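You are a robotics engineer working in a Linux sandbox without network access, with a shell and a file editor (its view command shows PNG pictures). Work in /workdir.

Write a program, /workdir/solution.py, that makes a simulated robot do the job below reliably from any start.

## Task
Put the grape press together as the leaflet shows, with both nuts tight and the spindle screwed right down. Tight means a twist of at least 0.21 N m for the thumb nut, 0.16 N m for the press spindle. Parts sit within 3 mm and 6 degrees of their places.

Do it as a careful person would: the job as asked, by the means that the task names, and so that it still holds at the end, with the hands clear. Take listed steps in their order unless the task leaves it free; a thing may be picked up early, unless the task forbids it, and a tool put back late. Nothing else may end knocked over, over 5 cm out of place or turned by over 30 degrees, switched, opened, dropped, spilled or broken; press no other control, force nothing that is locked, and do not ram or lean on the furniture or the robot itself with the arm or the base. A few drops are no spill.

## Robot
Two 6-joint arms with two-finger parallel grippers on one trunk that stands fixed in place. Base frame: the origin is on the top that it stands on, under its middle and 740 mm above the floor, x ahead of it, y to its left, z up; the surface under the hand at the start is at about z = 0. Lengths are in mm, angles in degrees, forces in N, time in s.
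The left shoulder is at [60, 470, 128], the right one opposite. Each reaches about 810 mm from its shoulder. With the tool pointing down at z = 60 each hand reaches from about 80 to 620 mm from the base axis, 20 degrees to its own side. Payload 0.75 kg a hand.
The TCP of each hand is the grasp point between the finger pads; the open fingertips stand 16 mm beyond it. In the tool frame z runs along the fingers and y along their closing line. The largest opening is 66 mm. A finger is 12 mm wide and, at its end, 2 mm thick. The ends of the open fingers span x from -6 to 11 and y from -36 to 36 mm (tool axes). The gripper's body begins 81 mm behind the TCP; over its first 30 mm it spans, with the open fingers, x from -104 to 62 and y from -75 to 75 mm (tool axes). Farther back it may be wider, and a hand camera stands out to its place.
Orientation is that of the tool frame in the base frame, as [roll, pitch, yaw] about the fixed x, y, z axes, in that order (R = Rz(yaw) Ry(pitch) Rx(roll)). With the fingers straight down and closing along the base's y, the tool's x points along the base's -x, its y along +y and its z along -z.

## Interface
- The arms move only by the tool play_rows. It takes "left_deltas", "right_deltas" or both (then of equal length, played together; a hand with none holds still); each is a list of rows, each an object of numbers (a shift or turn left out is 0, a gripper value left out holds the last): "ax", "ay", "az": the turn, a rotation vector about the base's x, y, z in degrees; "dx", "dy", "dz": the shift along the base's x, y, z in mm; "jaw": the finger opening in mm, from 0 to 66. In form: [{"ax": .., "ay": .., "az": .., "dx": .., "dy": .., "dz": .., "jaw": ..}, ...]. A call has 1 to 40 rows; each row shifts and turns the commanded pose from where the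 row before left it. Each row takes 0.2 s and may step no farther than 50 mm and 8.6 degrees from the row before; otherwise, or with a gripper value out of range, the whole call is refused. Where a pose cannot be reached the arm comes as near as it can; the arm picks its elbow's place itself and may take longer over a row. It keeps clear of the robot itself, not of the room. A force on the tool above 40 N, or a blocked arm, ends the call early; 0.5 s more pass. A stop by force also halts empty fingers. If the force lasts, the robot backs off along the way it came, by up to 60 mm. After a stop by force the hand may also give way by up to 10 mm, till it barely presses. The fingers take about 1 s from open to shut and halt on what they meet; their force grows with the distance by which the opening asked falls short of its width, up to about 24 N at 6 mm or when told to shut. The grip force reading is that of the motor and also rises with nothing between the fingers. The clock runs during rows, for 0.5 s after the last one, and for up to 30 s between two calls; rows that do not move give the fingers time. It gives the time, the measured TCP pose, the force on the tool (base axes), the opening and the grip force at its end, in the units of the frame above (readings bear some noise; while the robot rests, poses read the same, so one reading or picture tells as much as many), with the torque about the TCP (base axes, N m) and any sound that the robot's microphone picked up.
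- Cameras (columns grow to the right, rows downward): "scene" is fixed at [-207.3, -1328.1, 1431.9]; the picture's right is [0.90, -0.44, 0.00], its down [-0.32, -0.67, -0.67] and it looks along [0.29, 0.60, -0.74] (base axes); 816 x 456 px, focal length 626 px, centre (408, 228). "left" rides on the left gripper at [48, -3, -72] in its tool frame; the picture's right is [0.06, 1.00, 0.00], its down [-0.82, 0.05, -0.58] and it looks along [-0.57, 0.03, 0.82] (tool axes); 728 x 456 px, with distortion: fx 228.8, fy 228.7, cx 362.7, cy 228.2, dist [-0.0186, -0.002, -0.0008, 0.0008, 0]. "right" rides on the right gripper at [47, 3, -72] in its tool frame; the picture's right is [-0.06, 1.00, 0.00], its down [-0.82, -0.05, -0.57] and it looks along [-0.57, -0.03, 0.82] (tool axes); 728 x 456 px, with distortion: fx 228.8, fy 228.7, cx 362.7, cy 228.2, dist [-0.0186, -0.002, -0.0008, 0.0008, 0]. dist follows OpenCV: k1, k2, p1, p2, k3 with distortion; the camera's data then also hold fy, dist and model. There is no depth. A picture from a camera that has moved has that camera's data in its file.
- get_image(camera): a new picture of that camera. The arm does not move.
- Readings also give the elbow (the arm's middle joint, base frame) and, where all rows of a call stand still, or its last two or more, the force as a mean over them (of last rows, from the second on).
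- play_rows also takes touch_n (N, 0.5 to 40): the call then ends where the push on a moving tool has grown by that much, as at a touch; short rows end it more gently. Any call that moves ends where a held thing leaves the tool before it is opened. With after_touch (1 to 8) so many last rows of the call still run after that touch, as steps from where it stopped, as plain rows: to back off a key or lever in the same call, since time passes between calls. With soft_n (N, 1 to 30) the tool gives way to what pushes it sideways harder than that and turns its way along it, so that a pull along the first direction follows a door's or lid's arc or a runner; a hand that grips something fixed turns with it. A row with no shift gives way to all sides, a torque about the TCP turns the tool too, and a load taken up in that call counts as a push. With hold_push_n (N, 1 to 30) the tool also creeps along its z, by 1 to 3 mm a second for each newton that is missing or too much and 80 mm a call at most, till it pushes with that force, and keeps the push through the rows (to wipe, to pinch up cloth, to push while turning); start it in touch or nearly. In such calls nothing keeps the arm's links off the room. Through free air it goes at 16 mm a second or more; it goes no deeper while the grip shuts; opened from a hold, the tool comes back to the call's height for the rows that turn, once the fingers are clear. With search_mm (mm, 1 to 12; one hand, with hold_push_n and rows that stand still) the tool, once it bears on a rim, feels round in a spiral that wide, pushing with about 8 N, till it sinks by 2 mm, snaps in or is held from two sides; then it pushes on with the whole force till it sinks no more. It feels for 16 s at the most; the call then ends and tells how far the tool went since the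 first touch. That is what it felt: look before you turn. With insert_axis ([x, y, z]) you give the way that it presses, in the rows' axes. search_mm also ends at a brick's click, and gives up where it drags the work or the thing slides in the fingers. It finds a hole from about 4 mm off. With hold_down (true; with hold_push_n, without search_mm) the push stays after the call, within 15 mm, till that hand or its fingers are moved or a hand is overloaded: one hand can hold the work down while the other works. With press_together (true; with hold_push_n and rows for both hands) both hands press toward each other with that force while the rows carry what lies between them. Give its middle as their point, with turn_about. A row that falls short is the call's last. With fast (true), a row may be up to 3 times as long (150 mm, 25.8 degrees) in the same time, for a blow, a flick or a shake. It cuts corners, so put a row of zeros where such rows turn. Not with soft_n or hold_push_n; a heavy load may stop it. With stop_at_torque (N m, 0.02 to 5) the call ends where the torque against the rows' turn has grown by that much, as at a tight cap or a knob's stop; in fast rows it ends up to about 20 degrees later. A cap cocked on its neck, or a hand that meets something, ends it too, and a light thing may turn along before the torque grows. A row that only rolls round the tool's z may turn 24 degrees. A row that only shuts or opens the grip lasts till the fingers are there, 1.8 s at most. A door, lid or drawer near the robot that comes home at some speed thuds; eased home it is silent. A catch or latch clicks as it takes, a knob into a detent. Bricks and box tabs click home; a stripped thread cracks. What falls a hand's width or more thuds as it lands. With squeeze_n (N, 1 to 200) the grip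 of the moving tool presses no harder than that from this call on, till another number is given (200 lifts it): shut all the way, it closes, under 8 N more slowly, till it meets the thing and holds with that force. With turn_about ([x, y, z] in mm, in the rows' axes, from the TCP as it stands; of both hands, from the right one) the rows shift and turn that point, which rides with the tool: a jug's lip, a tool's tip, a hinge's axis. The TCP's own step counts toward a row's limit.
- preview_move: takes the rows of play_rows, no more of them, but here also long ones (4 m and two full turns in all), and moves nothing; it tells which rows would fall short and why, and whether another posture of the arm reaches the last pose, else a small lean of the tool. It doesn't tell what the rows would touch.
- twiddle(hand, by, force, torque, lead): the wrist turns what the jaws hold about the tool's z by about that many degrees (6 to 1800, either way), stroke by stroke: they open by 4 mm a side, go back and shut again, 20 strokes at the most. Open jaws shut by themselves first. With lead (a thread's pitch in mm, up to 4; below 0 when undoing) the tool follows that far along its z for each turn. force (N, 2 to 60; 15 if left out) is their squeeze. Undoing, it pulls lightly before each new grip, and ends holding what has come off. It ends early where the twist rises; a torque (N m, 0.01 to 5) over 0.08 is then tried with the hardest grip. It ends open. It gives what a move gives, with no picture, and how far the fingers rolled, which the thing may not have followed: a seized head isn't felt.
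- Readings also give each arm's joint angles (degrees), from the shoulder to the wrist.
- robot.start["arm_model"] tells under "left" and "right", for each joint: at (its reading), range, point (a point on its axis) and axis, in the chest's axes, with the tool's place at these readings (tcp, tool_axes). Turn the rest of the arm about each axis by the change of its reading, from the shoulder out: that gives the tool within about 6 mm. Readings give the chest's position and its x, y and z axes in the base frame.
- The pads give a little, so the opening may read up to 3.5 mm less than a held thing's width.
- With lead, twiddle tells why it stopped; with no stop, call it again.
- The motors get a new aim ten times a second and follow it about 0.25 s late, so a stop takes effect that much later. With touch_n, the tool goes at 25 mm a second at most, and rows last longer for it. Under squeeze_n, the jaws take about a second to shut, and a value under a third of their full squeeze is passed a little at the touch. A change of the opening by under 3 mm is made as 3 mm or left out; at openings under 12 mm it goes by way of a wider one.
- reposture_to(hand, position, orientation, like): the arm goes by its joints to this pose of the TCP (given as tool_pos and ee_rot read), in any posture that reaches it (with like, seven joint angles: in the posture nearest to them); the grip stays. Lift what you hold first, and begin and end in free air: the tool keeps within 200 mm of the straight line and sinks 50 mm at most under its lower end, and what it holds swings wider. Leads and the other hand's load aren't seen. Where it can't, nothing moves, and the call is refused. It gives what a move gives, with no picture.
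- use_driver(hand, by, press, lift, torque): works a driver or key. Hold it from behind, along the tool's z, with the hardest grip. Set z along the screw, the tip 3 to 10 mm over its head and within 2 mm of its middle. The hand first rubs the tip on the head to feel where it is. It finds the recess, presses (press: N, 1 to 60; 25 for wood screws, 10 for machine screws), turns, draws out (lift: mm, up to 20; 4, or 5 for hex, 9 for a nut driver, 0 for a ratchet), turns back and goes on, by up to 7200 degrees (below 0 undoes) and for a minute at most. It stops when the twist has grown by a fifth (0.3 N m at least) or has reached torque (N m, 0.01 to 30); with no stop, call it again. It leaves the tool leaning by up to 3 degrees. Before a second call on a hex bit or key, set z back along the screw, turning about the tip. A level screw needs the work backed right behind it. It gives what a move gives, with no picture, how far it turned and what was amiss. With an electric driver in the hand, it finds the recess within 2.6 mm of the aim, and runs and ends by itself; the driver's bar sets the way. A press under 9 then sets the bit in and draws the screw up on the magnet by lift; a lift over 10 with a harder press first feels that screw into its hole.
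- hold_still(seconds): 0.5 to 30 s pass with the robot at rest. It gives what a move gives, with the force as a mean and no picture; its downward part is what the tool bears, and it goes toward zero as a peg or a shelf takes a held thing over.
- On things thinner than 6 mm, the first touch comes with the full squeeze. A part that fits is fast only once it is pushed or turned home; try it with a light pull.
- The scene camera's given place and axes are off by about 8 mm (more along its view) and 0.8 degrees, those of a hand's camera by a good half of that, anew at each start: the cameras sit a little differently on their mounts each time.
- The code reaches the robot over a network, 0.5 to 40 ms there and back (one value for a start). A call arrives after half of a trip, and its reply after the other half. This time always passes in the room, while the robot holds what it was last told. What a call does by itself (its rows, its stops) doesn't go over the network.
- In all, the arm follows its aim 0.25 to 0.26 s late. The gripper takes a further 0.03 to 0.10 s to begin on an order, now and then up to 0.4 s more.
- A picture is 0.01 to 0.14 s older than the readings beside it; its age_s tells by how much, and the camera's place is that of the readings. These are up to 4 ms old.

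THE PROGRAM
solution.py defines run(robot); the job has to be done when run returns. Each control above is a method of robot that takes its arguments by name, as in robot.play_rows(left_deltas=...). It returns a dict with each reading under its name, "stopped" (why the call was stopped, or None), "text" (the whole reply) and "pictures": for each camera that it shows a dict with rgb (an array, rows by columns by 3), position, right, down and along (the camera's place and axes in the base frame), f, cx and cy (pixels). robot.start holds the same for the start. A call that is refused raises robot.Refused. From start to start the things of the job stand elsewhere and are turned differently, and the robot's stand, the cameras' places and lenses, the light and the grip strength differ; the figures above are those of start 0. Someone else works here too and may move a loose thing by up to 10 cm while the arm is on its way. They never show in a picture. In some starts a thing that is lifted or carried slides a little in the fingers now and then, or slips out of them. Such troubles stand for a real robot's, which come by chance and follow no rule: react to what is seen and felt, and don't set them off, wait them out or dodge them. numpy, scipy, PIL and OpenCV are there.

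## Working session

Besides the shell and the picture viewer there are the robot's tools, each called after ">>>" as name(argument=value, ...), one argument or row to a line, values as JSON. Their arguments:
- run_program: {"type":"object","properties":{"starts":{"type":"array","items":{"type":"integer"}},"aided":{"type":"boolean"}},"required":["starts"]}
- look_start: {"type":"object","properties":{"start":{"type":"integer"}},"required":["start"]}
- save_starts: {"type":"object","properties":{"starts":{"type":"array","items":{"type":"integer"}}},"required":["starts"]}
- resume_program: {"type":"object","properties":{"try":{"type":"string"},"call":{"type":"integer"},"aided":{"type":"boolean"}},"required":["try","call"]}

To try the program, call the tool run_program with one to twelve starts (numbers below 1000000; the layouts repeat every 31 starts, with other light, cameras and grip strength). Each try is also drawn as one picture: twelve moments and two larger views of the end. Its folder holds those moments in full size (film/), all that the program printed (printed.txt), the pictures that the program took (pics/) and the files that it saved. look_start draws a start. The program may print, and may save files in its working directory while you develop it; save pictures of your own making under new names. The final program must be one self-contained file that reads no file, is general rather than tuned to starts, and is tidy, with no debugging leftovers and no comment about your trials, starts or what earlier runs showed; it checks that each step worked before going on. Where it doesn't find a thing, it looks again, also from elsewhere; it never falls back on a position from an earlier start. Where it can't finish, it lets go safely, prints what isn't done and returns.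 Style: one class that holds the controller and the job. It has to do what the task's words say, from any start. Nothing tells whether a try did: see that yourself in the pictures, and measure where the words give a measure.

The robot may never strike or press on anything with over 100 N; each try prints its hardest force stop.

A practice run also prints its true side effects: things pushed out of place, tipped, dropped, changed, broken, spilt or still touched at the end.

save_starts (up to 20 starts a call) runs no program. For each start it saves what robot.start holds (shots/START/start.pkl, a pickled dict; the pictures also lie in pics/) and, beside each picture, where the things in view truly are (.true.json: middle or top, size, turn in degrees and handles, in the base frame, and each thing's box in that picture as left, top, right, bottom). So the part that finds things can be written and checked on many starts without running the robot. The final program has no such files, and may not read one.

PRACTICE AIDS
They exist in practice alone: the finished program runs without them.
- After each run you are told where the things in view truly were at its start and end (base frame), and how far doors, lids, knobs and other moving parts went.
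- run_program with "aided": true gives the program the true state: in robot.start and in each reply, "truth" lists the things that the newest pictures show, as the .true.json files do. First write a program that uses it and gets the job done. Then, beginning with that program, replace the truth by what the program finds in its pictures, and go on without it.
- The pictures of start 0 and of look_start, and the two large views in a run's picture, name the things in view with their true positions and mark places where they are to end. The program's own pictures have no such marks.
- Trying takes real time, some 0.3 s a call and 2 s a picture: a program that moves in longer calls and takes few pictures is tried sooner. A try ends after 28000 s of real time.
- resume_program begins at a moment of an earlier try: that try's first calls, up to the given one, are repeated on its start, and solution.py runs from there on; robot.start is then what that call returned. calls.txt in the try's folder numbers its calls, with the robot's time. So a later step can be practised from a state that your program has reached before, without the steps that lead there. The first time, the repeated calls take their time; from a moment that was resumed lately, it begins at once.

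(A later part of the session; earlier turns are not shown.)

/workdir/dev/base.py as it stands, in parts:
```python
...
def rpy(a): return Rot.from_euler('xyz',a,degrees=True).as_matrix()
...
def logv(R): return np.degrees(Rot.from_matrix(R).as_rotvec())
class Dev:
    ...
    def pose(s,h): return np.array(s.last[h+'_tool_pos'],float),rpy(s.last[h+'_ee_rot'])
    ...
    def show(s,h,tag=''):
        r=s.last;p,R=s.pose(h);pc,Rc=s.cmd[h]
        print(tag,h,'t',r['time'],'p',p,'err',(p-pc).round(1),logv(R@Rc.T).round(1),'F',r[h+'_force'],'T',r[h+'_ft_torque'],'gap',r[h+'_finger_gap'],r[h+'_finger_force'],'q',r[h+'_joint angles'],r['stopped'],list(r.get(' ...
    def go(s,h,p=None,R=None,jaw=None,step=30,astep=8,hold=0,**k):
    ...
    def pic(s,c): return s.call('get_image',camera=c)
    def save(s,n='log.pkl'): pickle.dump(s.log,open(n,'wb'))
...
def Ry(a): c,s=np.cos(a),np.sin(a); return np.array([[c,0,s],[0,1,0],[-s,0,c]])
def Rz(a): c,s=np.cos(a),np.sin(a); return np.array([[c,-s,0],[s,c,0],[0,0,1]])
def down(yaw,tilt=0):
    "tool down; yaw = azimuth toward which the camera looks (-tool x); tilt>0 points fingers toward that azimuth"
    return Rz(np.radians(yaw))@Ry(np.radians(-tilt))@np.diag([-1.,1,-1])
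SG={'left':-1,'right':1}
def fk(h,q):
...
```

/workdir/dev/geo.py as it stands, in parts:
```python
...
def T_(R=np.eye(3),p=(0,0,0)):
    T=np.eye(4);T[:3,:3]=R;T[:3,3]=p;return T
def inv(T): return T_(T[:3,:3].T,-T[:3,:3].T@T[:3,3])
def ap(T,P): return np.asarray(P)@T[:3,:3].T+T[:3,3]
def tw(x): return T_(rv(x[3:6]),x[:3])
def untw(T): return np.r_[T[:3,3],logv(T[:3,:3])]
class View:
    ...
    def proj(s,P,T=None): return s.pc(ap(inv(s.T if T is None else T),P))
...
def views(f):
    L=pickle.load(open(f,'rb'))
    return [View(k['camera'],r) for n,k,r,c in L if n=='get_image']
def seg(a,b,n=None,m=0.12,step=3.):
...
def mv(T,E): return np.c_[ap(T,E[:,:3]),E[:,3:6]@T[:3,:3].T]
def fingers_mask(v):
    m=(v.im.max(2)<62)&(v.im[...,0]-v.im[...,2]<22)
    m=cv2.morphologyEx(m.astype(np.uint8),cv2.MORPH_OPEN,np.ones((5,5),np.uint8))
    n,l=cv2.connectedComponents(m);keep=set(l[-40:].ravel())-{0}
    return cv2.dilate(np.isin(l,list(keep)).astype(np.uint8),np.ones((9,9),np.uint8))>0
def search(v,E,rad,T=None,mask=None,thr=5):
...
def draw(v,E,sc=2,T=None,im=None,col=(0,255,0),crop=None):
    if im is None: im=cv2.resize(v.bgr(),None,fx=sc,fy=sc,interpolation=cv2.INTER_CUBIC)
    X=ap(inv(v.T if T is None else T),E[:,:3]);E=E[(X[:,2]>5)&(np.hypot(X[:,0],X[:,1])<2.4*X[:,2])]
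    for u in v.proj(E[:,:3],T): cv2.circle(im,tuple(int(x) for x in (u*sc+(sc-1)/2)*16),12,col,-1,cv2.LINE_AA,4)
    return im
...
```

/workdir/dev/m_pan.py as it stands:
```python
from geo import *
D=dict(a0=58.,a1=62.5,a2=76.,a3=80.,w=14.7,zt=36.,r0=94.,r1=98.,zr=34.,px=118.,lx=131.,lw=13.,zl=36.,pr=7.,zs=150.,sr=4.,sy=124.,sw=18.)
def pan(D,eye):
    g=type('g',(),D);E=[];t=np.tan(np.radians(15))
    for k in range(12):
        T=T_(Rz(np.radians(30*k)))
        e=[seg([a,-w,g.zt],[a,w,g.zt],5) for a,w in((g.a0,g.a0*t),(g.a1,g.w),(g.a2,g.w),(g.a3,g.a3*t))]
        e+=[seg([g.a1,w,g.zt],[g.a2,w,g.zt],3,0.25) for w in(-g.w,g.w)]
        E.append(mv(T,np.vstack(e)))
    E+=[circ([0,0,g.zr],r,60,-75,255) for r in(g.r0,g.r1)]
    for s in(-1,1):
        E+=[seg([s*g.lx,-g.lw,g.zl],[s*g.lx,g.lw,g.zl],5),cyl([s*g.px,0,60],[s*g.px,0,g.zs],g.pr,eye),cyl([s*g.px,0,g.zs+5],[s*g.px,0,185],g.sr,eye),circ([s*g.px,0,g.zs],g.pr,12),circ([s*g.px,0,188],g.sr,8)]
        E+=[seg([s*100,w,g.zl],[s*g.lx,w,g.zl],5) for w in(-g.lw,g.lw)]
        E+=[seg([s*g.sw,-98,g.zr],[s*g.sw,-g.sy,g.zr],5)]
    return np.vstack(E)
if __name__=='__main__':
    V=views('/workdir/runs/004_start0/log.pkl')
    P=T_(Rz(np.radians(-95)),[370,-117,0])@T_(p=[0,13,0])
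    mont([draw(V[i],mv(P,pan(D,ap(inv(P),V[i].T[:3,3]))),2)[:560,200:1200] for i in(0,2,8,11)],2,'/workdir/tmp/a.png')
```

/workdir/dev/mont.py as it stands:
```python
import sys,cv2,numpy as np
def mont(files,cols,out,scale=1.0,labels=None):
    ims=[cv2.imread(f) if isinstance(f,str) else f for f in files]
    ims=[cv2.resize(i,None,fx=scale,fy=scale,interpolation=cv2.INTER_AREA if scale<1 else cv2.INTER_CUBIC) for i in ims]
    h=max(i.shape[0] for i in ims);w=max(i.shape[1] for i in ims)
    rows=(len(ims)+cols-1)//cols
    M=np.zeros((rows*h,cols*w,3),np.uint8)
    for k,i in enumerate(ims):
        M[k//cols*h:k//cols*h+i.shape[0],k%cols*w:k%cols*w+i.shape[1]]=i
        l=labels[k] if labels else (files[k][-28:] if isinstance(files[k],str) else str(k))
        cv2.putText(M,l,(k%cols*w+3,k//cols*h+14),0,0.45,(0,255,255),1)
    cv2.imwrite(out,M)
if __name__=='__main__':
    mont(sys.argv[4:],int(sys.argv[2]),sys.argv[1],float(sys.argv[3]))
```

View /workdir/tmp/a.png

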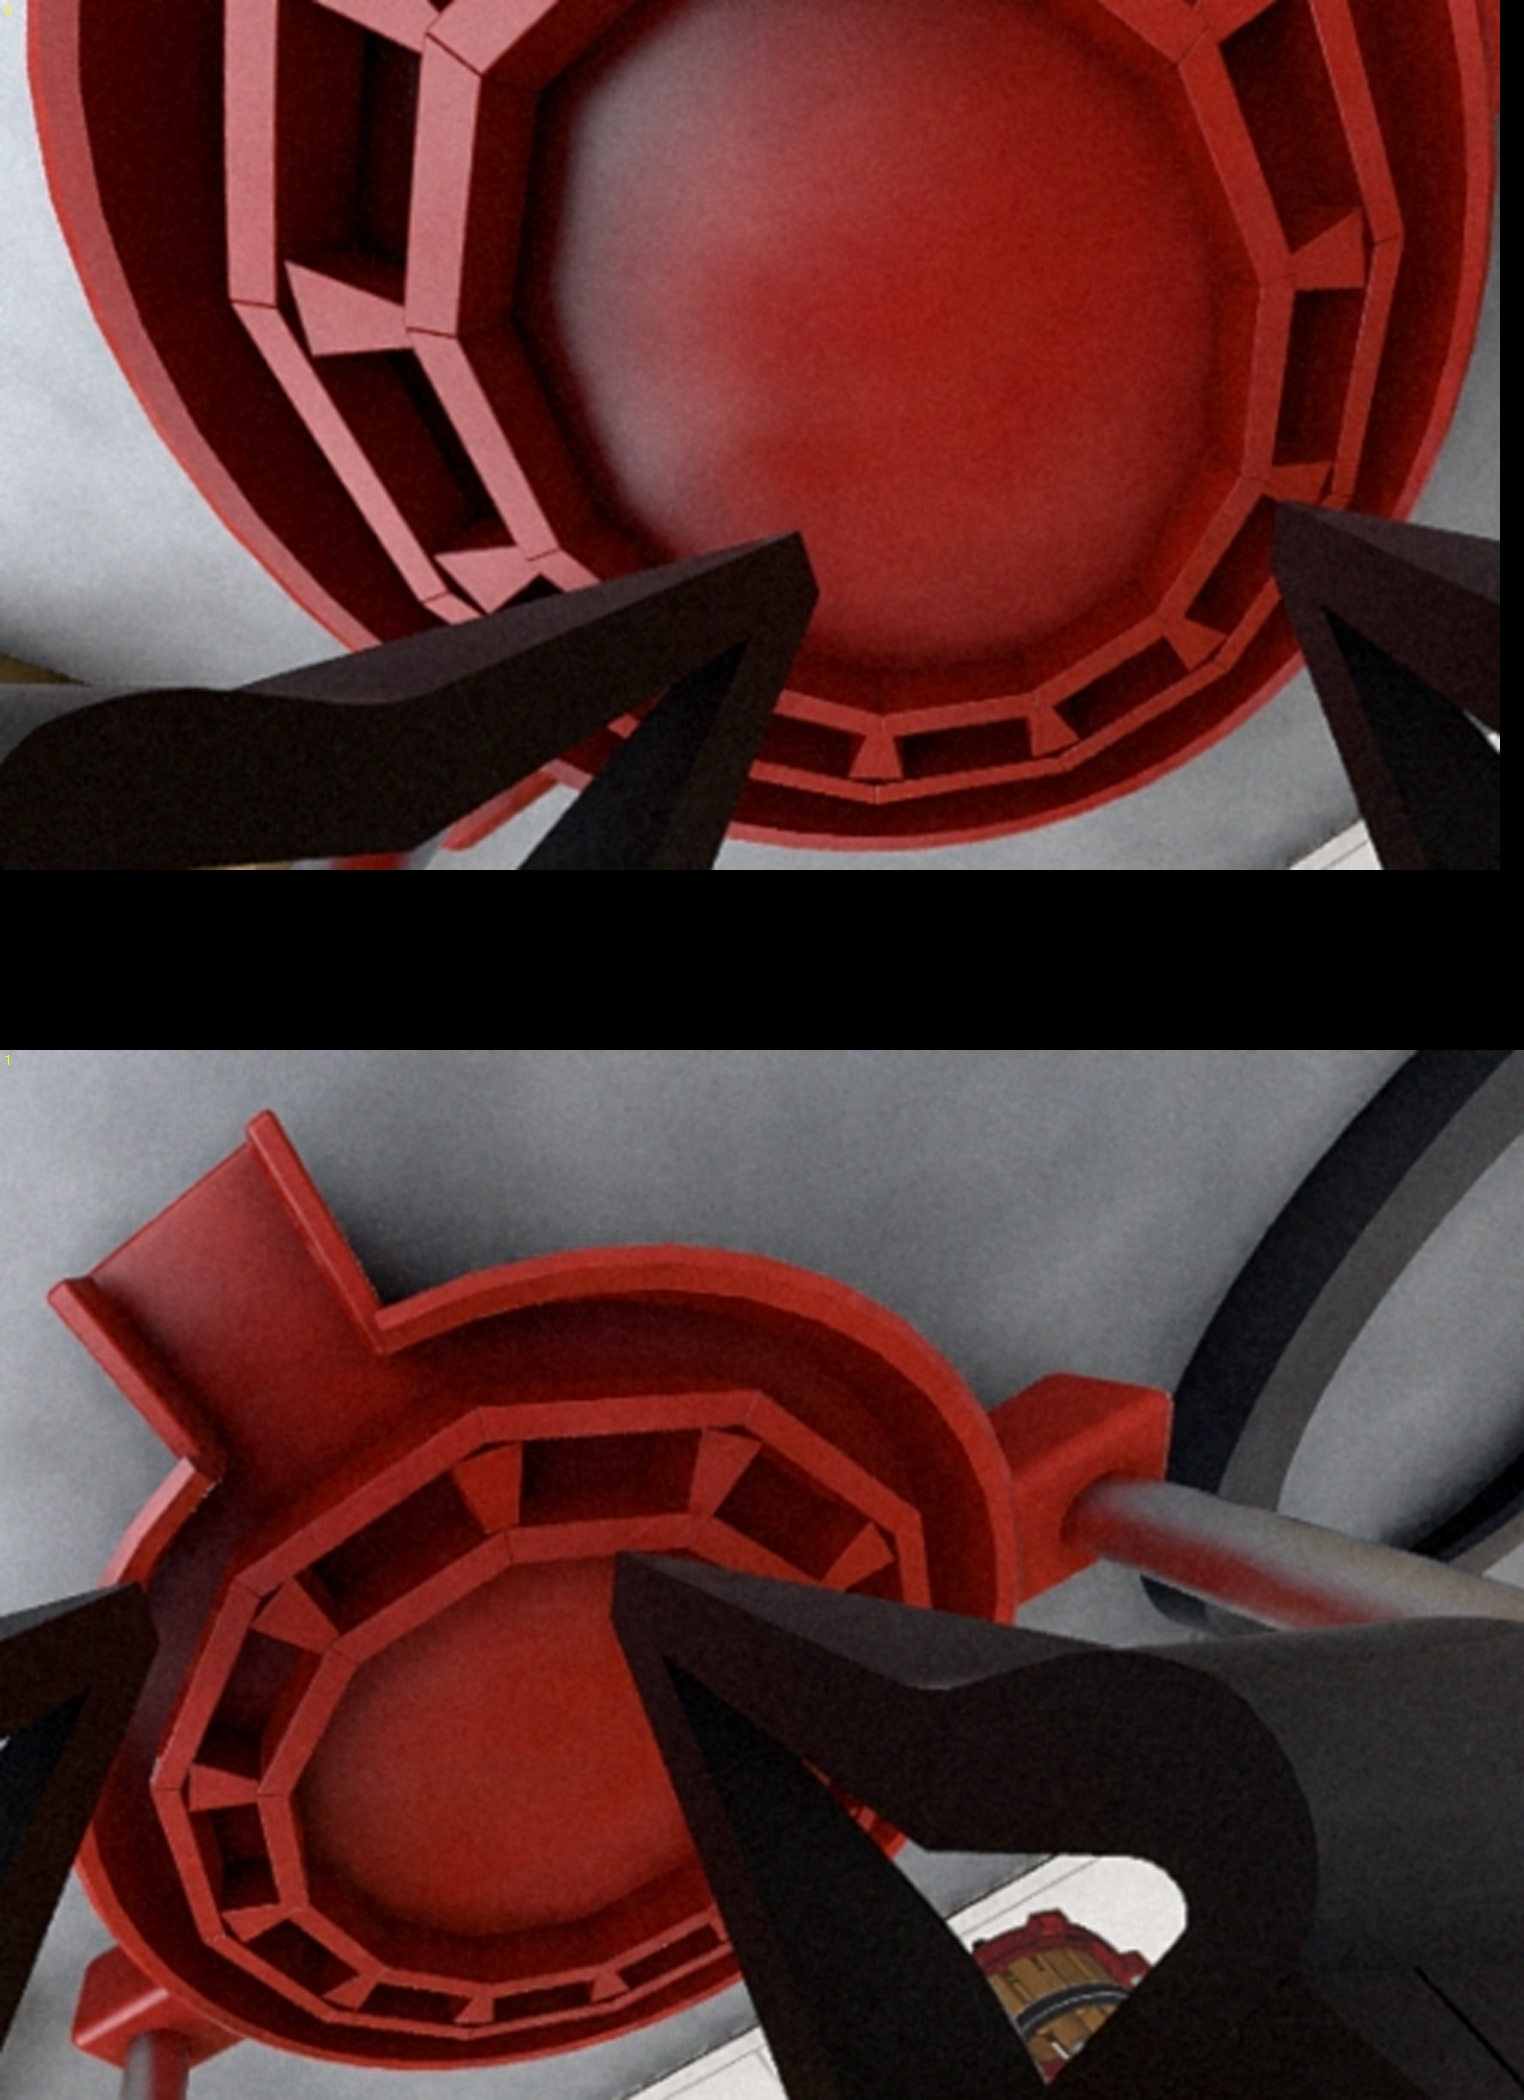

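```bash
cd /workdir/dev; python3 - <<'E'
s=open('geo.py').read()
s=s.replace("""    return [View(k['camera'],r) for n,k,r,c in L if n=='get_image']""","""    V=[];last={}
    for n,k,r,c in L:
        if n=='get_image': V.append(View(k['camera'],{**last,**r}));V[-1].cmd=c
        elif 'left_tool_pos' in r: last=r
    return V""")
open('geo.py','w').write(s)
E
python3 m_pan.py && echo ok; python3 - <<'E'
from geo import *
V=views('/workdir/runs/004_start0/log.pkl')
for i in (0,5,11,20,30,45,50): print(untw(inv(V[i].tool)@V[i].T).round(2))
E
```

```text
ok
[ 47.22   1.62 -71.31 -26.88 -28.49  90.16]
[ 48.19   2.02 -71.47 -26.87 -28.52  90.22]
[ 47.39   1.65 -71.49 -26.85 -28.54  90.21]
[ 46.76   1.92 -71.53 -26.85 -28.5   90.23]
[ 46.7    1.98 -71.49 -26.87 -28.52  90.21]
[ 47.86  -3.29 -70.95 -28.06 -26.47  83.62]
[ 48.2   -3.04 -71.1  -28.13 -26.43  83.58]
```

View /workdir/tmp/a.png

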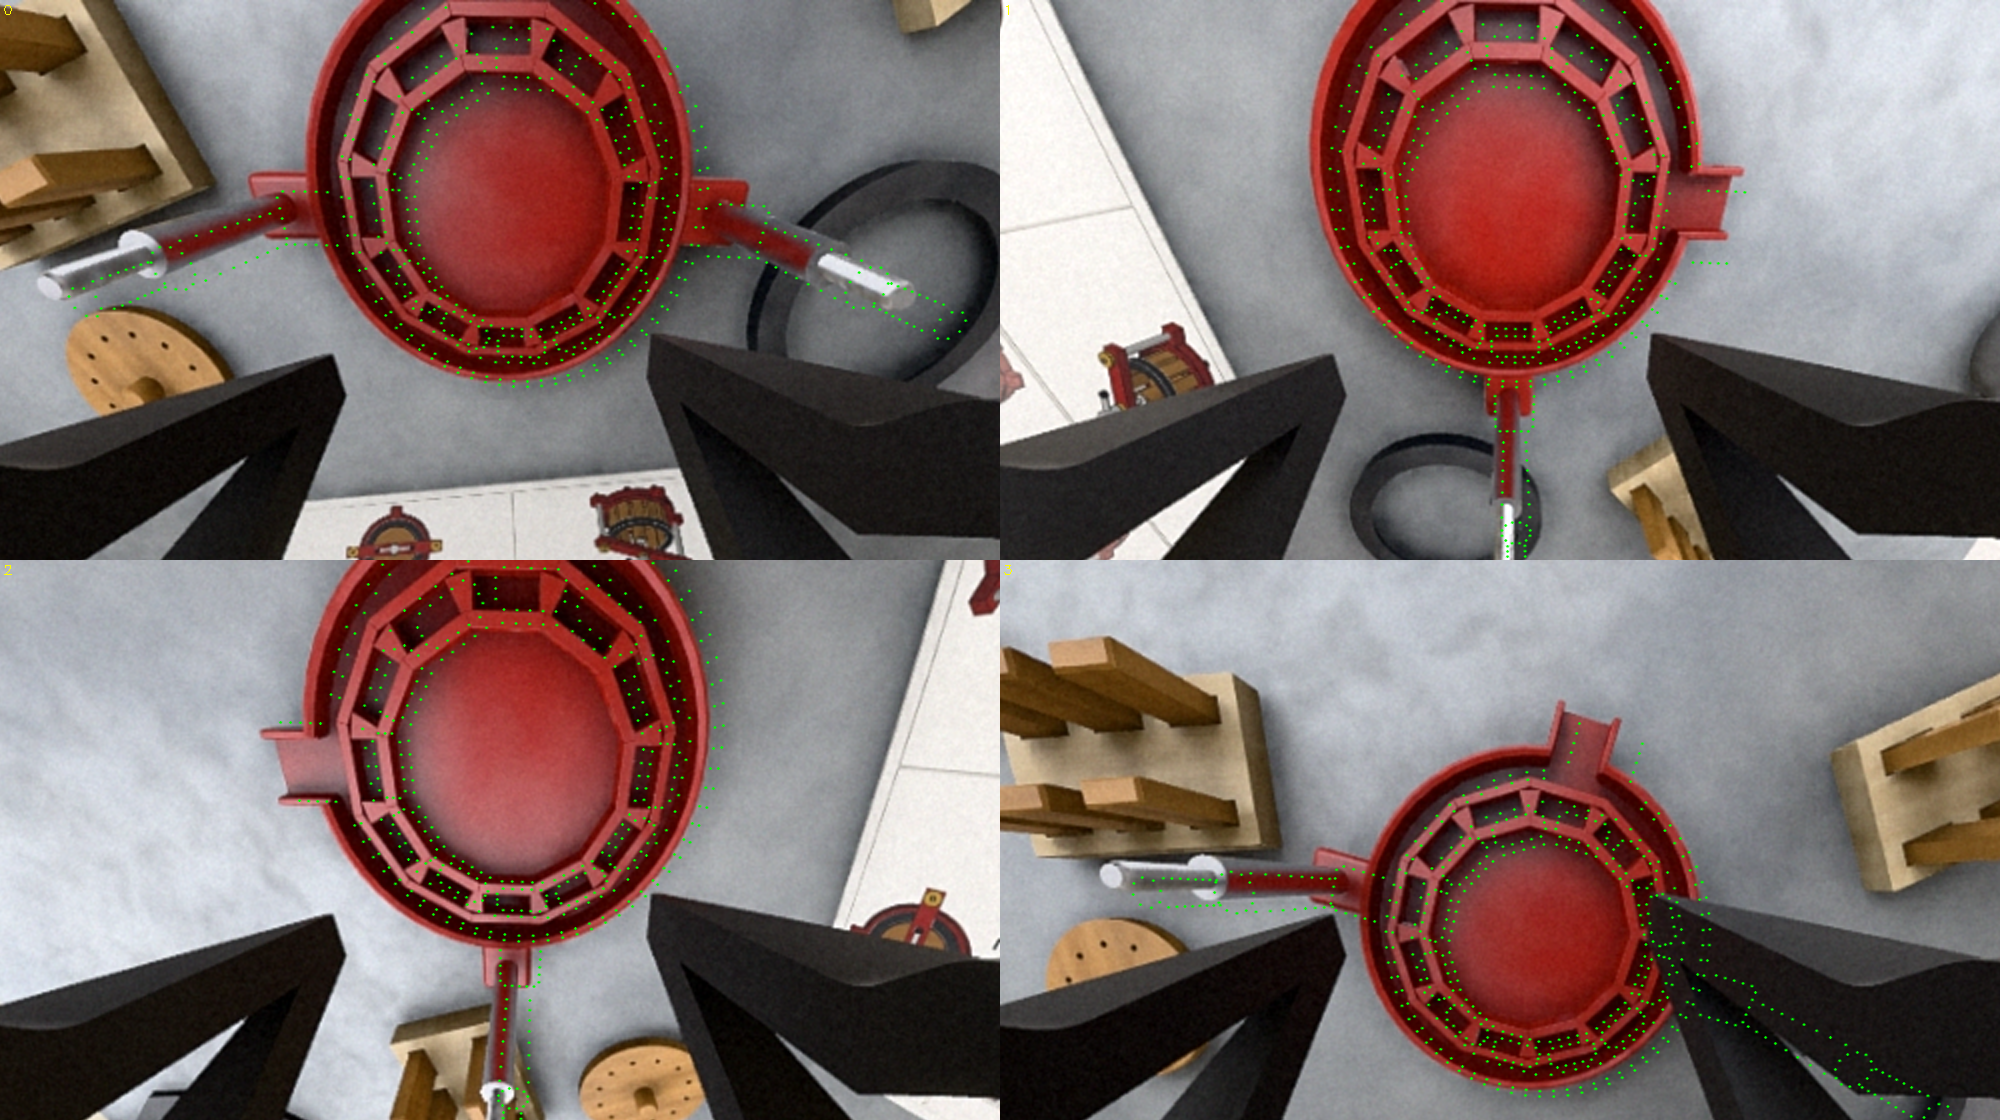

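```bash
cd /workdir/dev; cat >> geo.py <<'E'
def coarse(v,E,mask,rad=16):
    "shift search by turning the camera"
    gx=cv2.Sobel(cv2.GaussianBlur(v.im,(0,0),.8),cv2.CV_32F,1,0)/8;gy=cv2.Sobel(cv2.GaussianBlur(v.im,(0,0),.8),cv2.CV_32F,0,1)/8
    best=None;h,w=mask.shape
    X=ap(inv(v.T),E[:,:3]);E=E[(X[:,2]>10)&(np.hypot(X[:,0],X[:,1])<2.2*X[:,2])]
    p=v.proj(E[:,:3]);t=v.proj(E[:,:3]+.2*E[:,3:6])-p;t/=np.linalg.norm(t,axis=1)[:,None]+1e-9
    for a in np.arange(-rad,rad+1)/4:
        for b in np.arange(-rad,rad+1)/4:
            T=v.T@tw([0,0,0,a,b,0]);p=np.round(v.proj(E[:,:3],T)).astype(int)
            ok=(p[:,0]>=0)&(p[:,0]<w)&(p[:,1]>=0)&(p[:,1]<h);x,y=p[ok].T
            g=np.linalg.norm(-gx[y,x]*t[ok,1:2]+gy[y,x]*t[ok,0:1],axis=1)
            sc=(np.minimum(g,15)*~mask[y,x]).sum()
            if best is None or sc>best[0]: best=(sc,T)
    v.T=best[1]
def bundle(V,model,D,free,rads,prior=None,pw=(1/20,1/8),scale=.4,fixcam=False):
    "model(D,eye)->world edges; refines v.T and D[free]"
    for rad in rads:
        obs=[]
        for v in V:
            if not hasattr(v,'mask'): v.mask=fingers_mask(v)
            obs.append(search(v,model(D,v.T[:3,3]),rad,mask=v.mask))
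        for it in range(3):
            nf=len(free);n=nf+6*len(V);H=np.zeros((n,n));b=np.zeros(n);allr=[]
            for k,(v,(q,nn,ok)) in enumerate(zip(V,obs)):
                f=lambda D_,T:((v.proj(model(D_,v.T[:3,3])[ok,:3],T)-q[ok])*nn[ok]).sum(1)
                r=f(D,v.T);E=model(D,v.T[:3,3])[ok,:3]
                J=[(f({**D,x:D[x]+.01},v.T)-r)/.01 for x in free]+[(((v.proj(E,v.T@tw(np.eye(6)[j]*.01))-q[ok])*nn[ok]).sum(1)-r)/.01 for j in range(6)]
                J=np.array(J).T;sc=max(scale,rad/6);w=1/(1+(r/sc)**2)/sc**2
                ix=np.r_[:nf,nf+6*k:nf+6*k+6];H[np.ix_(ix,ix)]+=J.T@(J*w[:,None]);b[ix]-=J.T@(w*r)
                W=np.repeat(pw,3)**2*(1e8 if fixcam else 1);i6=ix[nf:];H[i6,i6]+=W
                if not fixcam: b[i6]-=W*untw(inv(v.T0)@v.T)
                allr.append(r);v.res=np.median(abs(r)) if len(r) else 0;v.n=len(r)
            H[range(nf),range(nf)]+=1e-2
            x=np.linalg.solve(H,b)
            for j,nm in enumerate(free): D[nm]+=x[j]
            for k,v in enumerate(V): v.T=v.T@tw(x[nf+6*k:nf+6*k+6])
    print('med res',np.median(abs(np.concatenate(allr))).round(3),{k:round(float(D[k]),2) for k in D})
E
cat > f_pan.py <<'E'
from m_pan import *
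V=views('/workdir/runs/004_start0/log.pkl')
P=T_(Rz(np.radians(-95)),[370,-117,0])@T_(p=[0,13,0])
D.update(a0=59.,a1=64.5,a2=78.,a3=82.,lw=15.,r0=96.,r1=100.,px=117.,zs=155.,pr=8.,sy=122.,sw=17.)
model=lambda D,eye:mv(P,pan(D,ap(inv(P),eye)))
W=V[:21]
for v in W:
    v.mask=fingers_mask(v);coarse(v,model(D,v.T[:3,3]),v.mask)
bundle(W,model,D,[],[5,4,3])
fr=[k for k in D if k not in('lx','zt')]
bundle(W,model,D,fr,[4,3,3,2,2,2])
for i,v in enumerate(W): print(i,v.n,round(v.res,2),untw(inv(v.T0)@v.T).round(1))
pickle.dump((D,[v.T for v in W]),open('pan.pkl','wb'))
mont([draw(V[i],model(D,V[i].T[:3,3]),2)[:560,200:1200] for i in(0,11,17,19)],2,'/workdir/tmp/a.png')
E
time python3 f_pan.py
```

```text
med res 0.532 {'a0': 59.0, 'a1': 64.5, 'a2': 78.0, 'a3': 82.0, 'w': 14.7, 'zt': 36.0, 'r0': 96.0, 'r1': 100.0, 'zr': 34.0, 'px': 117.0, 'lx': 131.0, 'lw': 15.0, 'zl': 36.0, 'pr': 8.0, 'zs': 155.0, 'sr': 4.0, 'sy': 122.0, 'sw': 17.0}
med res 0.116 {'a0': 58.13, 'a1': 64.19, 'a2': 77.35, 'a3': 82.41, 'w': 14.52, 'zt': 36.0, 'r0': 95.88, 'r1': 100.92, 'zr': 35.95, 'px': 114.96, 'lx': 131.0, 'lw': 15.81, 'zl': 34.81, 'pr': 7.47, 'zs': 156.47, 'sr': 3.89, 'sy': 110.59, 'sw': 17.62}
0 522 0.12 [13.1  3.   1.4 -0.8 -0.3  0.5]
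1 420 0.08 [10.   6.6  3.5 -0.6 -0.3  0.5]
2 462 0.11 [ 8.1  8.   4.4 -0.3 -0.9  0.2]
3 429 0.11 [ 5.6  7.1  3.6  0.2 -1.1  0. ]
4 457 0.11 [ 8.1  7.3  4.8 -0.3 -0.8  0.1]
5 423 0.09 [10.2  6.4  3.6 -0.6 -0.4  0.5]
6 522 0.12 [12.1  3.4  1.2 -0.7 -0.1  0.7]
7 433 0.11 [10.9  2.1 -0.1 -0.   0.1  0.8]
8 469 0.1 [ 7.5  1.1 -1.   0.4  0.1  0.8]
9 439 0.09 [10.6  2.3 -0.2 -0.   0.2  0.8]
10 444 0.09 [12.1  3.9  2.1 -0.7 -0.2  0.7]
11 471 0.09 [11.8  4.8  2.7 -0.7 -0.3  0.6]
12 450 0.13 [ 9.4  4.8  2.2 -0.6 -0.1  0.7]
13 536 0.16 [ 4.9 10.2  3.9 -0.1  0.3  0.7]
14 493 0.08 [ 8.8  1.4 -0.2  0.2  0.1  0.8]
15 385 0.12 [ 9.9  2.2  0.9 -0.3  0.2  1. ]
16 310 0.12 [ 9.7  1.9  2.  -0.3  0.1  0.9]
17 266 0.15 [ 9.5  2.1  2.5 -0.3  0.   0.9]
18 242 0.54 [-0.9  3.1  1.2  0.4  3.4 -0.4]
19 309 0.51 [5.1 2.9 0.4 0.3 1.6 1. ]
20 266 0.16 [7.  1.  0.1 0.  0.2 0.5]
real	0m21.982s
user	0m21.851s
sys	0m0.324s
```

```bash
cd /workdir; cat >> dev/base.py <<'E'
def ik(h,p,R,q0=None):
    sg=SG[h];w=np.array(p,float)-200*R[:,2]-[60,-470*sg,128]
    az=np.arctan2(w[1],w[0]);r=np.hypot(w[0],w[1]);L=np.hypot(r,w[2]);A=np.hypot(60,300)
    if L>A+300 : return None
    up=np.arctan2(w[2],r)+np.arccos((A*A+L*L-300**2)/(2*A*L))
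    q1=np.pi/2-up-np.arctan2(60,300)
    f=-np.arctan2(w[2]-A*np.sin(up),r-A*np.cos(up))
    M=(Rz(az)@Ry(f)).T@R@np.array([[0,0,1],[0,1,0],[-1,0,0.]]).T
    b=np.arccos(np.clip(M[0,0],-1,1));a=np.arctan2(M[1,0],-M[2,0]);c=np.arctan2(M[0,1],M[0,2])
    return np.degrees([sg*az,q1,0,f-q1+np.pi/2,sg*a,b,sg*c])
def jac(h,q):
    p,R=fk(h,q);J=[]
    for j in(0,1,3,4,5,6):
        d=np.array(q,float);d[j]+=.01;p2,R2=fk(h,d);J.append(np.r_[(p2-p)/1000,np.radians(logv(R2@R.T))]/np.radians(.01))
    return np.array(J).T
E
cat dev/base.py > solution.py; cat >> solution.py <<'E'
def run(robot):
    d=Dev(robot);h='right'
    d.go('left',[250,330,260])
    d.go(h,[384,-137,130+100],down(0));d.go(h,[384,-137,130],down(0),hold=2)
    q=ik(h,*d.cmd[h])
    for j in (0,1,3,4,5,6):
        for s in [.3]*8+[-.3]*16+[.3]*8:
            q[j]+=s;d.go(h,*fk(h,q))
    d.pic(h)
    d.go(h,[384,-117,100],down(0),jaw=0,hold=5)
    d.go(h,[380,-117,38],down(0),hold=2);d.show(h);d.pic(h)
    for i in range(10):
        d.go(h,d.cmd[h][0]+[-18,0,0],step=6);d.show(h)
    d.pic(h);d.pic('scene')
    d.go(h,d.cmd[h][0]+[25,0,0],step=6);d.go(h,d.cmd[h][0]+[0,0,200]);d.pic(h)
    d.save()
E
cd dev; python3 - <<'E'
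from base import *
for h in SG:
    q=np.array([40,20,0,60,10,100,-50.]);print(ik(h,*fk(h,q)).round(2))
E
```

```text
[ 40.  20.   0.  60.  10. 100. -50.]
[ 40.  20.   0.  60.  10. 100. -50.]
```

>>> run_program(
  starts=[0],
)

```text
start 0: the program ran to its end; ended at 164 s after 214 calls; force stops 1, the hardest at 40 N; side effects: none; picture: runs/005_start0/film.png
truly, at the start (base frame, mm): grape press pan middle [370.0, -117.0, 94.0], turned -95.0 degrees; drain board middle [478.0, -384.0, 17.0], turned 18.0 degrees; oak stave middle [191.0, 150.0, 51.0], turned -55.0 degrees; oak stave middle [218.0, 112.0, 51.0], turned -55.0 degrees; oak stave middle [244.0, 75.0, 51.0], turned -55.0 degrees; oak stave middle [235.0, 181.0, 51.0], turned -55.0 degrees; oak stave middle [262.0, 143.0, 51.0], turned -55.0 degrees; oak stave middle [288.0, 106.0, 51.0], turned -55.0 degrees; oak stave middle [293.0, -326.0, 51.0], turned -78.0 degrees; oak stave middle [303.0, -370.0, 51.0], turned -78.0 degrees; oak stave middle [313.0, -415.0, 51.0], turned -78.0 degrees; oak stave middle [346.0, -314.0, 51.0], turned -78.0 degrees; oak stave middle [356.0, -359.0, 51.0], turned -78.0 degrees; oak stave middle [366.0, -404.0, 51.0], turned -78.0 degrees; basket hoop middle [458.0, 128.0, 9.0], turned -90.0 degrees; pressing plate middle [428.0, -632.0, 43.0], turned 34.0 degrees
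truly, at the end (base frame, mm): grape press pan middle [283.0, -124.0, 94.0], turned -94.0 degrees; drain board middle [478.0, -384.0, 17.0], turned 18.0 degrees; oak stave middle [191.0, 150.0, 51.0], turned -55.0 degrees; oak stave middle [218.0, 112.0, 51.0], turned -55.0 degrees; oak stave middle [244.0, 75.0, 51.0], turned -55.0 degrees; oak stave middle [235.0, 181.0, 51.0], turned -55.0 degrees; oak stave middle [262.0, 143.0, 51.0], turned -55.0 degrees; oak stave middle [288.0, 106.0, 51.0], turned -55.0 degrees; oak stave middle [293.0, -326.0, 51.0], turned -78.0 degrees; oak stave middle [303.0, -370.0, 51.0], turned -78.0 degrees; oak stave middle [313.0, -415.0, 51.0], turned -78.0 degrees; oak stave middle [346.0, -314.0, 51.0], turned -78.0 degrees; oak stave middle [356.0, -359.0, 51.0], turned -78.0 degrees; oak stave middle [366.0, -404.0, 51.0], turned -78.0 degrees; basket hoop middle [458.0, 128.0, 9.0], turned -90.0 degrees; pressing plate middle [428.0, -632.0, 43.0], turned 34.0 degrees
 right t 148.8 p [ 380.1 -118.9   42.7] err [ 0.1 -1.9  4.7] [ 0.3 -0.3  0.2] F [0.9, 0.7, 3.9] T [-0.24, 0.1, 0.03] gap 0.0 18.9 q [47.7, 29.1, 0.0, 84.2, 0.0, 66.3, 47.4] None []
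 right t 150.0 p [ 369.4 -121.3   41.3] err [ 7.4 -4.3  3.3] [ 0.5 -1.  -0.3] F [10.5, 5.5, 10.2] T [0.01, -0.08, 0.02] gap 0.0 19.3 q [48.6, 27.3, 0.0, 87.6, -0.5, 64.2, 49.0] None []
 right t 151.1 p [ 353.5 -121.4   41.7] err [ 9.5 -4.4  3.7] [ 0.4 -1.2 -0.3] F [13.4, 5.4, 8.6] T [-0.12, 0.04, 0.05] gap 0.0 19.2 q [50.2, 25.4, 0.0, 90.7, -0.7, 62.9, 50.8] None []
 right t 152.2 p [ 336.3 -121.3   41.7] err [10.3 -4.3  3.7] [ 0.5 -1.3 -0.7] F [15.7, 7.5, 8.3] T [-0.04, 0.32, -0.08] gap 0.0 18.6 q [52.0, 23.5, 0.0, 93.8, -0.8, 61.5, 52.9] None []
 right t 153.3 p [ 332.2 -123.6   42.1] err [24.2 -6.6  4.1] [ 1.  -2.5 -2.1] F [30.5, 14.1, 3.4] T [-0.1, 0.19, -0.29] gap 0.0 19.0 q [52.5, 22.1, 0.0, 96.1, -1.6, 59.5, 55.4] None []
 right t 154.5 p [ 319.5 -127.4   42.4] err [ 29.5 -10.4   4.4] [ 0.7 -3.1 -1.8] F [29.6, 9.0, 3.7] T [-0.1, 0.27, -0.06] gap 0.0 19.1 q [53.8, 20.3, 0.0, 98.9, -2.5, 58.5, 56.9] None []
 right t 155.6 p [ 304.8 -128.7   42.8] err [ 32.8 -11.7   4.8] [ 0.3 -3.3 -1.9] F [30.5, 4.3, 7.7] T [-0.13, 0.04, -0.03] gap 0.0 18.5 q [55.6, 18.9, 0.0, 101.3, -3.0, 57.9, 59.0] None []
 right t 156.7 p [ 288.7 -129.1   42.9] err [ 34.7 -12.1   4.9] [ 0.1 -3.2 -2.1] F [30.3, 5.7, -0.7] T [0.01, 0.18, -0.05] gap 0.0 18.5 q [57.4, 17.4, 0.0, 103.5, -3.1, 57.4, 61.1] None []
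 right t 157.8 p [ 274.4 -129.4   43.3] err [ 38.4 -12.4   5.3] [ 0.2 -3.2 -2.6] F [32.3, 1.5, 10.1] T [-0.23, 0.14, -0.03] gap 0.0 18.9 q [59.2, 16.1, 0.0, 105.5, -3.2, 56.6, 63.4] None []
 right t 159.0 p [ 260.6 -130.2   43.2] err [ 42.6 -13.2   5.2] [ 0.4 -3.3 -3.1] F [34.8, 3.5, 1.3] T [-0.07, 0.08, 0.12] gap 0.0 18.3 q [60.8, 14.8, 0.0, 107.5, -3.3, 55.9, 65.7] None []
 right t 160.2 p [ 250.4 -130.4   44.1] err [ 50.4 -13.4   6.1] [ 0.6 -3.4 -3.8] F [-1.8, -3.4, -0.7] T [0.23, -0.17, 0.03] gap 0.0 0.1 q [62.1, 13.8, 0.0, 108.8, -3.4, 55.4, 67.7] stopped in row 3 (right hand): the force on the tool passed its limit at 40 N (the readings are from after the stop); the commanded pose is now the measured one []
```

```bash
cd /workdir/dev; python3 - <<'E'
from base import *
np.set_printoptions(linewidth=220,suppress=True)
L=pickle.load(open('../runs/005_start0/log.pkl','rb'))
h='right';I=[0,1,3,4,5,6]
S=L[3:3+192]
for a,j in enumerate(I):
    Q=[];C=[];Tq=[];Q2=[]
    for n,k,r,c in S[32*a:32*a+32]:
        q=np.array(r[h+'_joint angles']);qc=ik(h,*c[h]);tau=jac(h,q).T@np.r_[r[h+'_force'],r[h+'_ft_torque']]
        q2=ik(h,np.array(r[h+'_tool_pos']),rpy(r[h+'_ee_rot']))
        Q.append(q[I]);C.append(qc[I]);Tq.append(tau);Q2.append(q2[I])
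    Q,C,Tq,Q2=map(np.array,(Q,C,Tq,Q2))
    print('joint',j);print(' cmd',(C[:,a]-C[7,a]+2.4).round(1));print(' q  ',(Q2[:,a]-C[7,a]+2.4).round(2));print(' tau',Tq[:,a].round(2))
    A=np.c_[C[:,a]-Q2[:,a],np.ones(32)];x=np.linalg.lstsq(A,Tq[:,a],rcond=None)[0];print(' K',x,np.std(A@x-Tq[:,a]),'others drift',(Q2[-1]-Q2[0]).round(2),'lag',(C-Q2)[-1].round(2))
E
```

```text
joint 0
 cmd [ 0.3  0.6  0.9  1.2  1.5  1.8  2.1  2.4  2.1  1.8  1.5  1.2  0.9  0.6  0.3  0.  -0.3 -0.6 -0.9 -1.2 -1.5 -1.8 -2.1 -2.4 -2.1 -1.8 -1.5 -1.2 -0.9 -0.6 -0.3  0. ]
 q   [ 0.03  0.47  0.72  0.96  1.2   1.56  1.85  2.07  2.08  2.01  1.54  1.36  1.1   0.63  0.44  0.14 -0.3  -0.58 -0.72 -1.04 -1.31 -1.51 -1.84 -2.14 -2.07 -2.07 -1.58 -1.34 -1.01 -0.59 -0.53 -0.11]
 tau [-0.11 -0.39  0.02 -0.08 -0.07 -0.23 -0.45  0.16 -0.    0.45  0.35  0.1   0.19  0.07  0.08  0.05  0.17 -0.13  0.27  0.12 -0.18  0.05  0.21  0.55  0.06 -0.84 -0.21 -0.12 -0.23 -0.03 -0.4  -0.25]
 K [-0.92991247 -0.00884849] 0.20947071239508655 others drift [-0.14  0.22  0.6  -0.07 -0.47  0.07] lag [ 0.11  0.45 -0.93 -0.07  0.42  0.03]
joint 1
 cmd [ 0.3  0.6  0.9  1.2  1.5  1.8  2.1  2.4  2.1  1.8  1.5  1.2  0.9  0.6  0.3 -0.  -0.3 -0.6 -0.9 -1.2 -1.5 -1.8 -2.1 -2.4 -2.1 -1.8 -1.5 -1.2 -0.9 -0.6 -0.3 -0. ]
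 q   [-0.38 -0.27 -0.    0.24  0.48  0.96  0.95  1.44  1.54  1.58  1.61  1.61  1.56  1.57  1.55  1.16  1.15  0.82  0.29  0.27 -0.21 -0.64 -0.65 -1.05 -1.13 -1.13 -1.14 -1.12 -1.18 -1.13 -1.13 -0.97]
 tau [-0.26  0.53 -0.3  -0.24 -0.56 -0.21 -1.3  -0.22 -0.14  0.34  1.13  0.09  1.52 -0.12  0.5  -0.02  1.13  0.99  0.11  1.83  0.69  0.31  1.66  1.12  0.36  1.5   0.21 -0.36 -0.   -1.21 -0.07 -0.96]
 K [-0.58492231  0.13007086] 0.5567148073600239 others drift [ 0.07 -0.59 -0.06  0.13 -0.05  0.04] lag [ 0.02  0.97 -0.76 -0.21  0.43 -0.04]
joint 3
 cmd [ 0.3  0.6  0.9  1.2  1.5  1.8  2.1  2.4  2.1  1.8  1.5  1.2  0.9  0.6  0.3  0.  -0.3 -0.6 -0.9 -1.2 -1.5 -1.8 -2.1 -2.4 -2.1 -1.8 -1.5 -1.2 -0.9 -0.6 -0.3  0. ]
 q   [ 0.71  1.49  1.54  1.77  2.01  2.54  2.53  2.86  2.87  2.87  2.68  2.57  2.07  1.92  1.59  1.19  0.87  0.68  0.45 -0.02 -0.02 -0.33 -0.95 -0.98 -1.07 -1.07 -1.   -0.33 -0.08  0.18  0.38  0.83]
 tau [ 0.65 -2.   -1.09  0.39 -1.55  1.17 -0.66 -1.64 -0.31  2.47  3.56  1.71  2.96  3.15  2.98  2.98  2.83  2.82  2.99  3.38  2.16  2.08  3.2   2.63 -0.47 -1.73 -1.51 -2.08  0.52 -2.3   0.26 -1.99]
 K [-4.5685447  -3.53119035] 1.321730909451422 others drift [ 0.04  0.17  0.12 -0.14 -0.15  0.07] lag [ 0.03  0.49 -0.83 -0.07  0.41 -0.06]
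joint 4
 cmd [ 0.3  0.6  0.9  1.2  1.5  1.8  2.1  2.4  2.1  1.8  1.5  1.2  0.9  0.6  0.3  0.  -0.3 -0.6 -0.9 -1.2 -1.5 -1.8 -2.1 -2.4 -2.1 -1.8 -1.5 -1.2 -0.9 -0.6 -0.3  0. ]
 q   [ 0.21  0.43  0.65  1.01  1.22  1.51  1.8   2.02  2.09  2.02  2.02  1.51  1.51  0.94  0.5   0.36 -0.21 -0.21 -0.65 -0.65 -1.22 -1.22 -1.8  -2.23 -2.08 -2.01 -1.65 -1.3  -1.08 -0.72 -0.43 -0.14]
 tau [-0.13  0.06 -0.12 -0.24 -0.01 -0.19 -0.14 -0.13  0.1   0.3   0.04  0.07  0.25  0.07 -0.03 -0.15  0.14  0.06 -0.    0.11 -0.04 -0.11  0.17  0.05 -0.06 -0.14 -0.01 -0.18 -0.1   0.05 -0.36 -0.06]
 K [-0.26127398 -0.04095182] 0.1179783128469437 others drift [-0.02  0.09  0.14 -0.36 -0.01 -0.26] lag [ 0.04  0.42 -1.05  0.14  0.49  0.11]
joint 5
 cmd [ 0.3  0.6  0.9  1.2  1.5  1.8  2.1  2.4  2.1  1.8  1.5  1.2  0.9  0.6  0.3  0.  -0.3 -0.6 -0.9 -1.2 -1.5 -1.8 -2.1 -2.4 -2.1 -1.8 -1.5 -1.2 -0.9 -0.6 -0.3  0. ]
 q   [-0.32 -0.34  0.15  0.76  0.92  1.5   1.47  1.79  1.93  1.68  1.55  1.39  0.62  0.2   0.15 -0.04 -0.45 -0.67 -0.64 -1.44 -1.74 -2.25 -2.42 -2.74 -2.75 -2.43 -2.2  -2.22 -1.63 -1.22 -1.05 -0.58]
 tau [-0.04 -0.89  0.62  1.   -0.26  1.07  0.14  0.1   1.15  0.73  0.46  0.7  -0.34 -0.69  0.33  1.16  0.18  0.36  1.45  0.35 -0.18 -0.17 -0.17 -0.33 -0.35  0.62  0.02 -1.01 -0.14  0.86 -1.03  0.33]
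 K [-1.22854299  0.68818391] 0.5093409529015224 others drift [-0.08  0.08 -0.03  0.21 -0.27 -0.02] lag [ 0.07  0.25 -0.9  -0.22  0.58  0.11]
joint 6
 cmd [ 0.3  0.6  0.9  1.2  1.5  1.8  2.1  2.4  2.1  1.8  1.5  1.2  0.9  0.6  0.3  0.  -0.3 -0.6 -0.9 -1.2 -1.5 -1.8 -2.1 -2.4 -2.1 -1.8 -1.5 -1.2 -0.9 -0.6 -0.3  0. ]
 q   [-0.08  0.29  0.83  0.84  1.35  1.72  1.76  2.28  2.29  1.89  1.64  1.55  1.35  0.63  0.69  0.27 -0.16 -0.4  -0.41 -0.83 -1.3  -1.73 -1.98 -2.21 -2.21 -2.06 -1.87 -1.46 -1.22 -0.87 -0.46 -0.38]
 tau [ 0.03  0.02  0.01 -0.01 -0.01 -0.01 -0.   -0.05 -0.03  0.01  0.01  0.03  0.05  0.04  0.02 -0.01  0.08  0.05 -0.    0.02  0.02  0.04  0.04  0.02  0.01 -0.02 -0.   -0.01 -0.03 -0.04 -0.01 -0.03]
 K [-0.05063053  0.00770122] 0.02519143922147398 others drift [ 0.08 -0.01  0.13 -0.07 -0.05 -0.3 ] lag [-0.03  0.23 -0.97 -0.07  0.52  0.38]
```

```bash
cd /workdir
cat dev/base.py > solution.py; cat >> solution.py <<'E'
def run(robot):
    d=Dev(robot);h='right'
    t=[t for t in robot.start['truth'] if 'pan' in t['name']][0];c=np.array(t['centre'][:2]);print(t)
    d.go('left',[250,330,260])
    d.go(h,[c[0]+14,c[1]-20,230],down(0));d.go(h,[c[0]+14,c[1]-20,130],down(0),hold=2)
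    q=ik(h,*d.cmd[h])
    for j in (0,1,3,4,5,6):
        q[j]-=2;d.go(h,*fk(h,q));q[j]+=2;d.go(h,*fk(h,q))
        st=.1 if j==1 else .06
        for i,s in enumerate([st]*15+[-st]*45):
            q[j]+=s;d.go(h,*fk(h,q))
            if i%6==2: d.pic(h)
        q[j]+=30*st;d.go(h,*fk(h,q))
    d.save()
E
```

```text
(no output)
```

>>> run_program(
  starts=[31],
  aided=true,
)

```text
start 31: the program ran to its end; ended at 278 s after 441 calls; force stops 0; side effects: none; picture: runs/006_start31/film.png
truly, at the start (base frame, mm): grape press pan middle [370.0, -117.0, 94.0], turned -95.0 degrees; drain board middle [478.0, -384.0, 17.0], turned 18.0 degrees; oak stave middle [191.0, 150.0, 51.0], turned -55.0 degrees; oak stave middle [218.0, 112.0, 51.0], turned -55.0 degrees; oak stave middle [244.0, 75.0, 51.0], turned -55.0 degrees; oak stave middle [235.0, 181.0, 51.0], turned -55.0 degrees; oak stave middle [262.0, 143.0, 51.0], turned -55.0 degrees; oak stave middle [288.0, 106.0, 51.0], turned -55.0 degrees; oak stave middle [293.0, -326.0, 51.0], turned -78.0 degrees; oak stave middle [303.0, -370.0, 51.0], turned -78.0 degrees; oak stave middle [313.0, -415.0, 51.0], turned -78.0 degrees; oak stave middle [346.0, -314.0, 51.0], turned -78.0 degrees; oak stave middle [356.0, -359.0, 51.0], turned -78.0 degrees; oak stave middle [366.0, -404.0, 51.0], turned -78.0 degrees; basket hoop middle [458.0, 128.0, 9.0], turned -90.0 degrees; pressing plate middle [428.0, -632.0, 43.0], turned 34.0 degrees
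truly, at the end (base frame, mm): grape press pan middle [370.0, -117.0, 94.0], turned -95.0 degrees; drain board middle [478.0, -384.0, 17.0], turned 18.0 degrees; oak stave middle [191.0, 150.0, 51.0], turned -55.0 degrees; oak stave middle [218.0, 112.0, 51.0], turned -55.0 degrees; oak stave middle [244.0, 75.0, 51.0], turned -55.0 degrees; oak stave middle [235.0, 181.0, 51.0], turned -55.0 degrees; oak stave middle [262.0, 143.0, 51.0], turned -55.0 degrees; oak stave middle [288.0, 106.0, 51.0], turned -55.0 degrees; oak stave middle [293.0, -326.0, 51.0], turned -78.0 degrees; oak stave middle [303.0, -370.0, 51.0], turned -78.0 degrees; oak stave middle [313.0, -415.0, 51.0], turned -78.0 degrees; oak stave middle [346.0, -314.0, 51.0], turned -78.0 degrees; oak stave middle [356.0, -359.0, 51.0], turned -78.0 degrees; oak stave middle [366.0, -404.0, 51.0], turned -78.0 degrees; basket hoop middle [458.0, 128.0, 9.0], turned -90.0 degrees; pressing plate middle [428.0, -632.0, 43.0], turned 34.0 degrees
{'name': 'grape press pan', 'centre': [370.0, -117.0, 94.0], 'size': [262.0, 222.0, 188.0], 'yaw': -95.0, 'tilt': 0, 'foot_top_z': [0.0, 188.0]}
```

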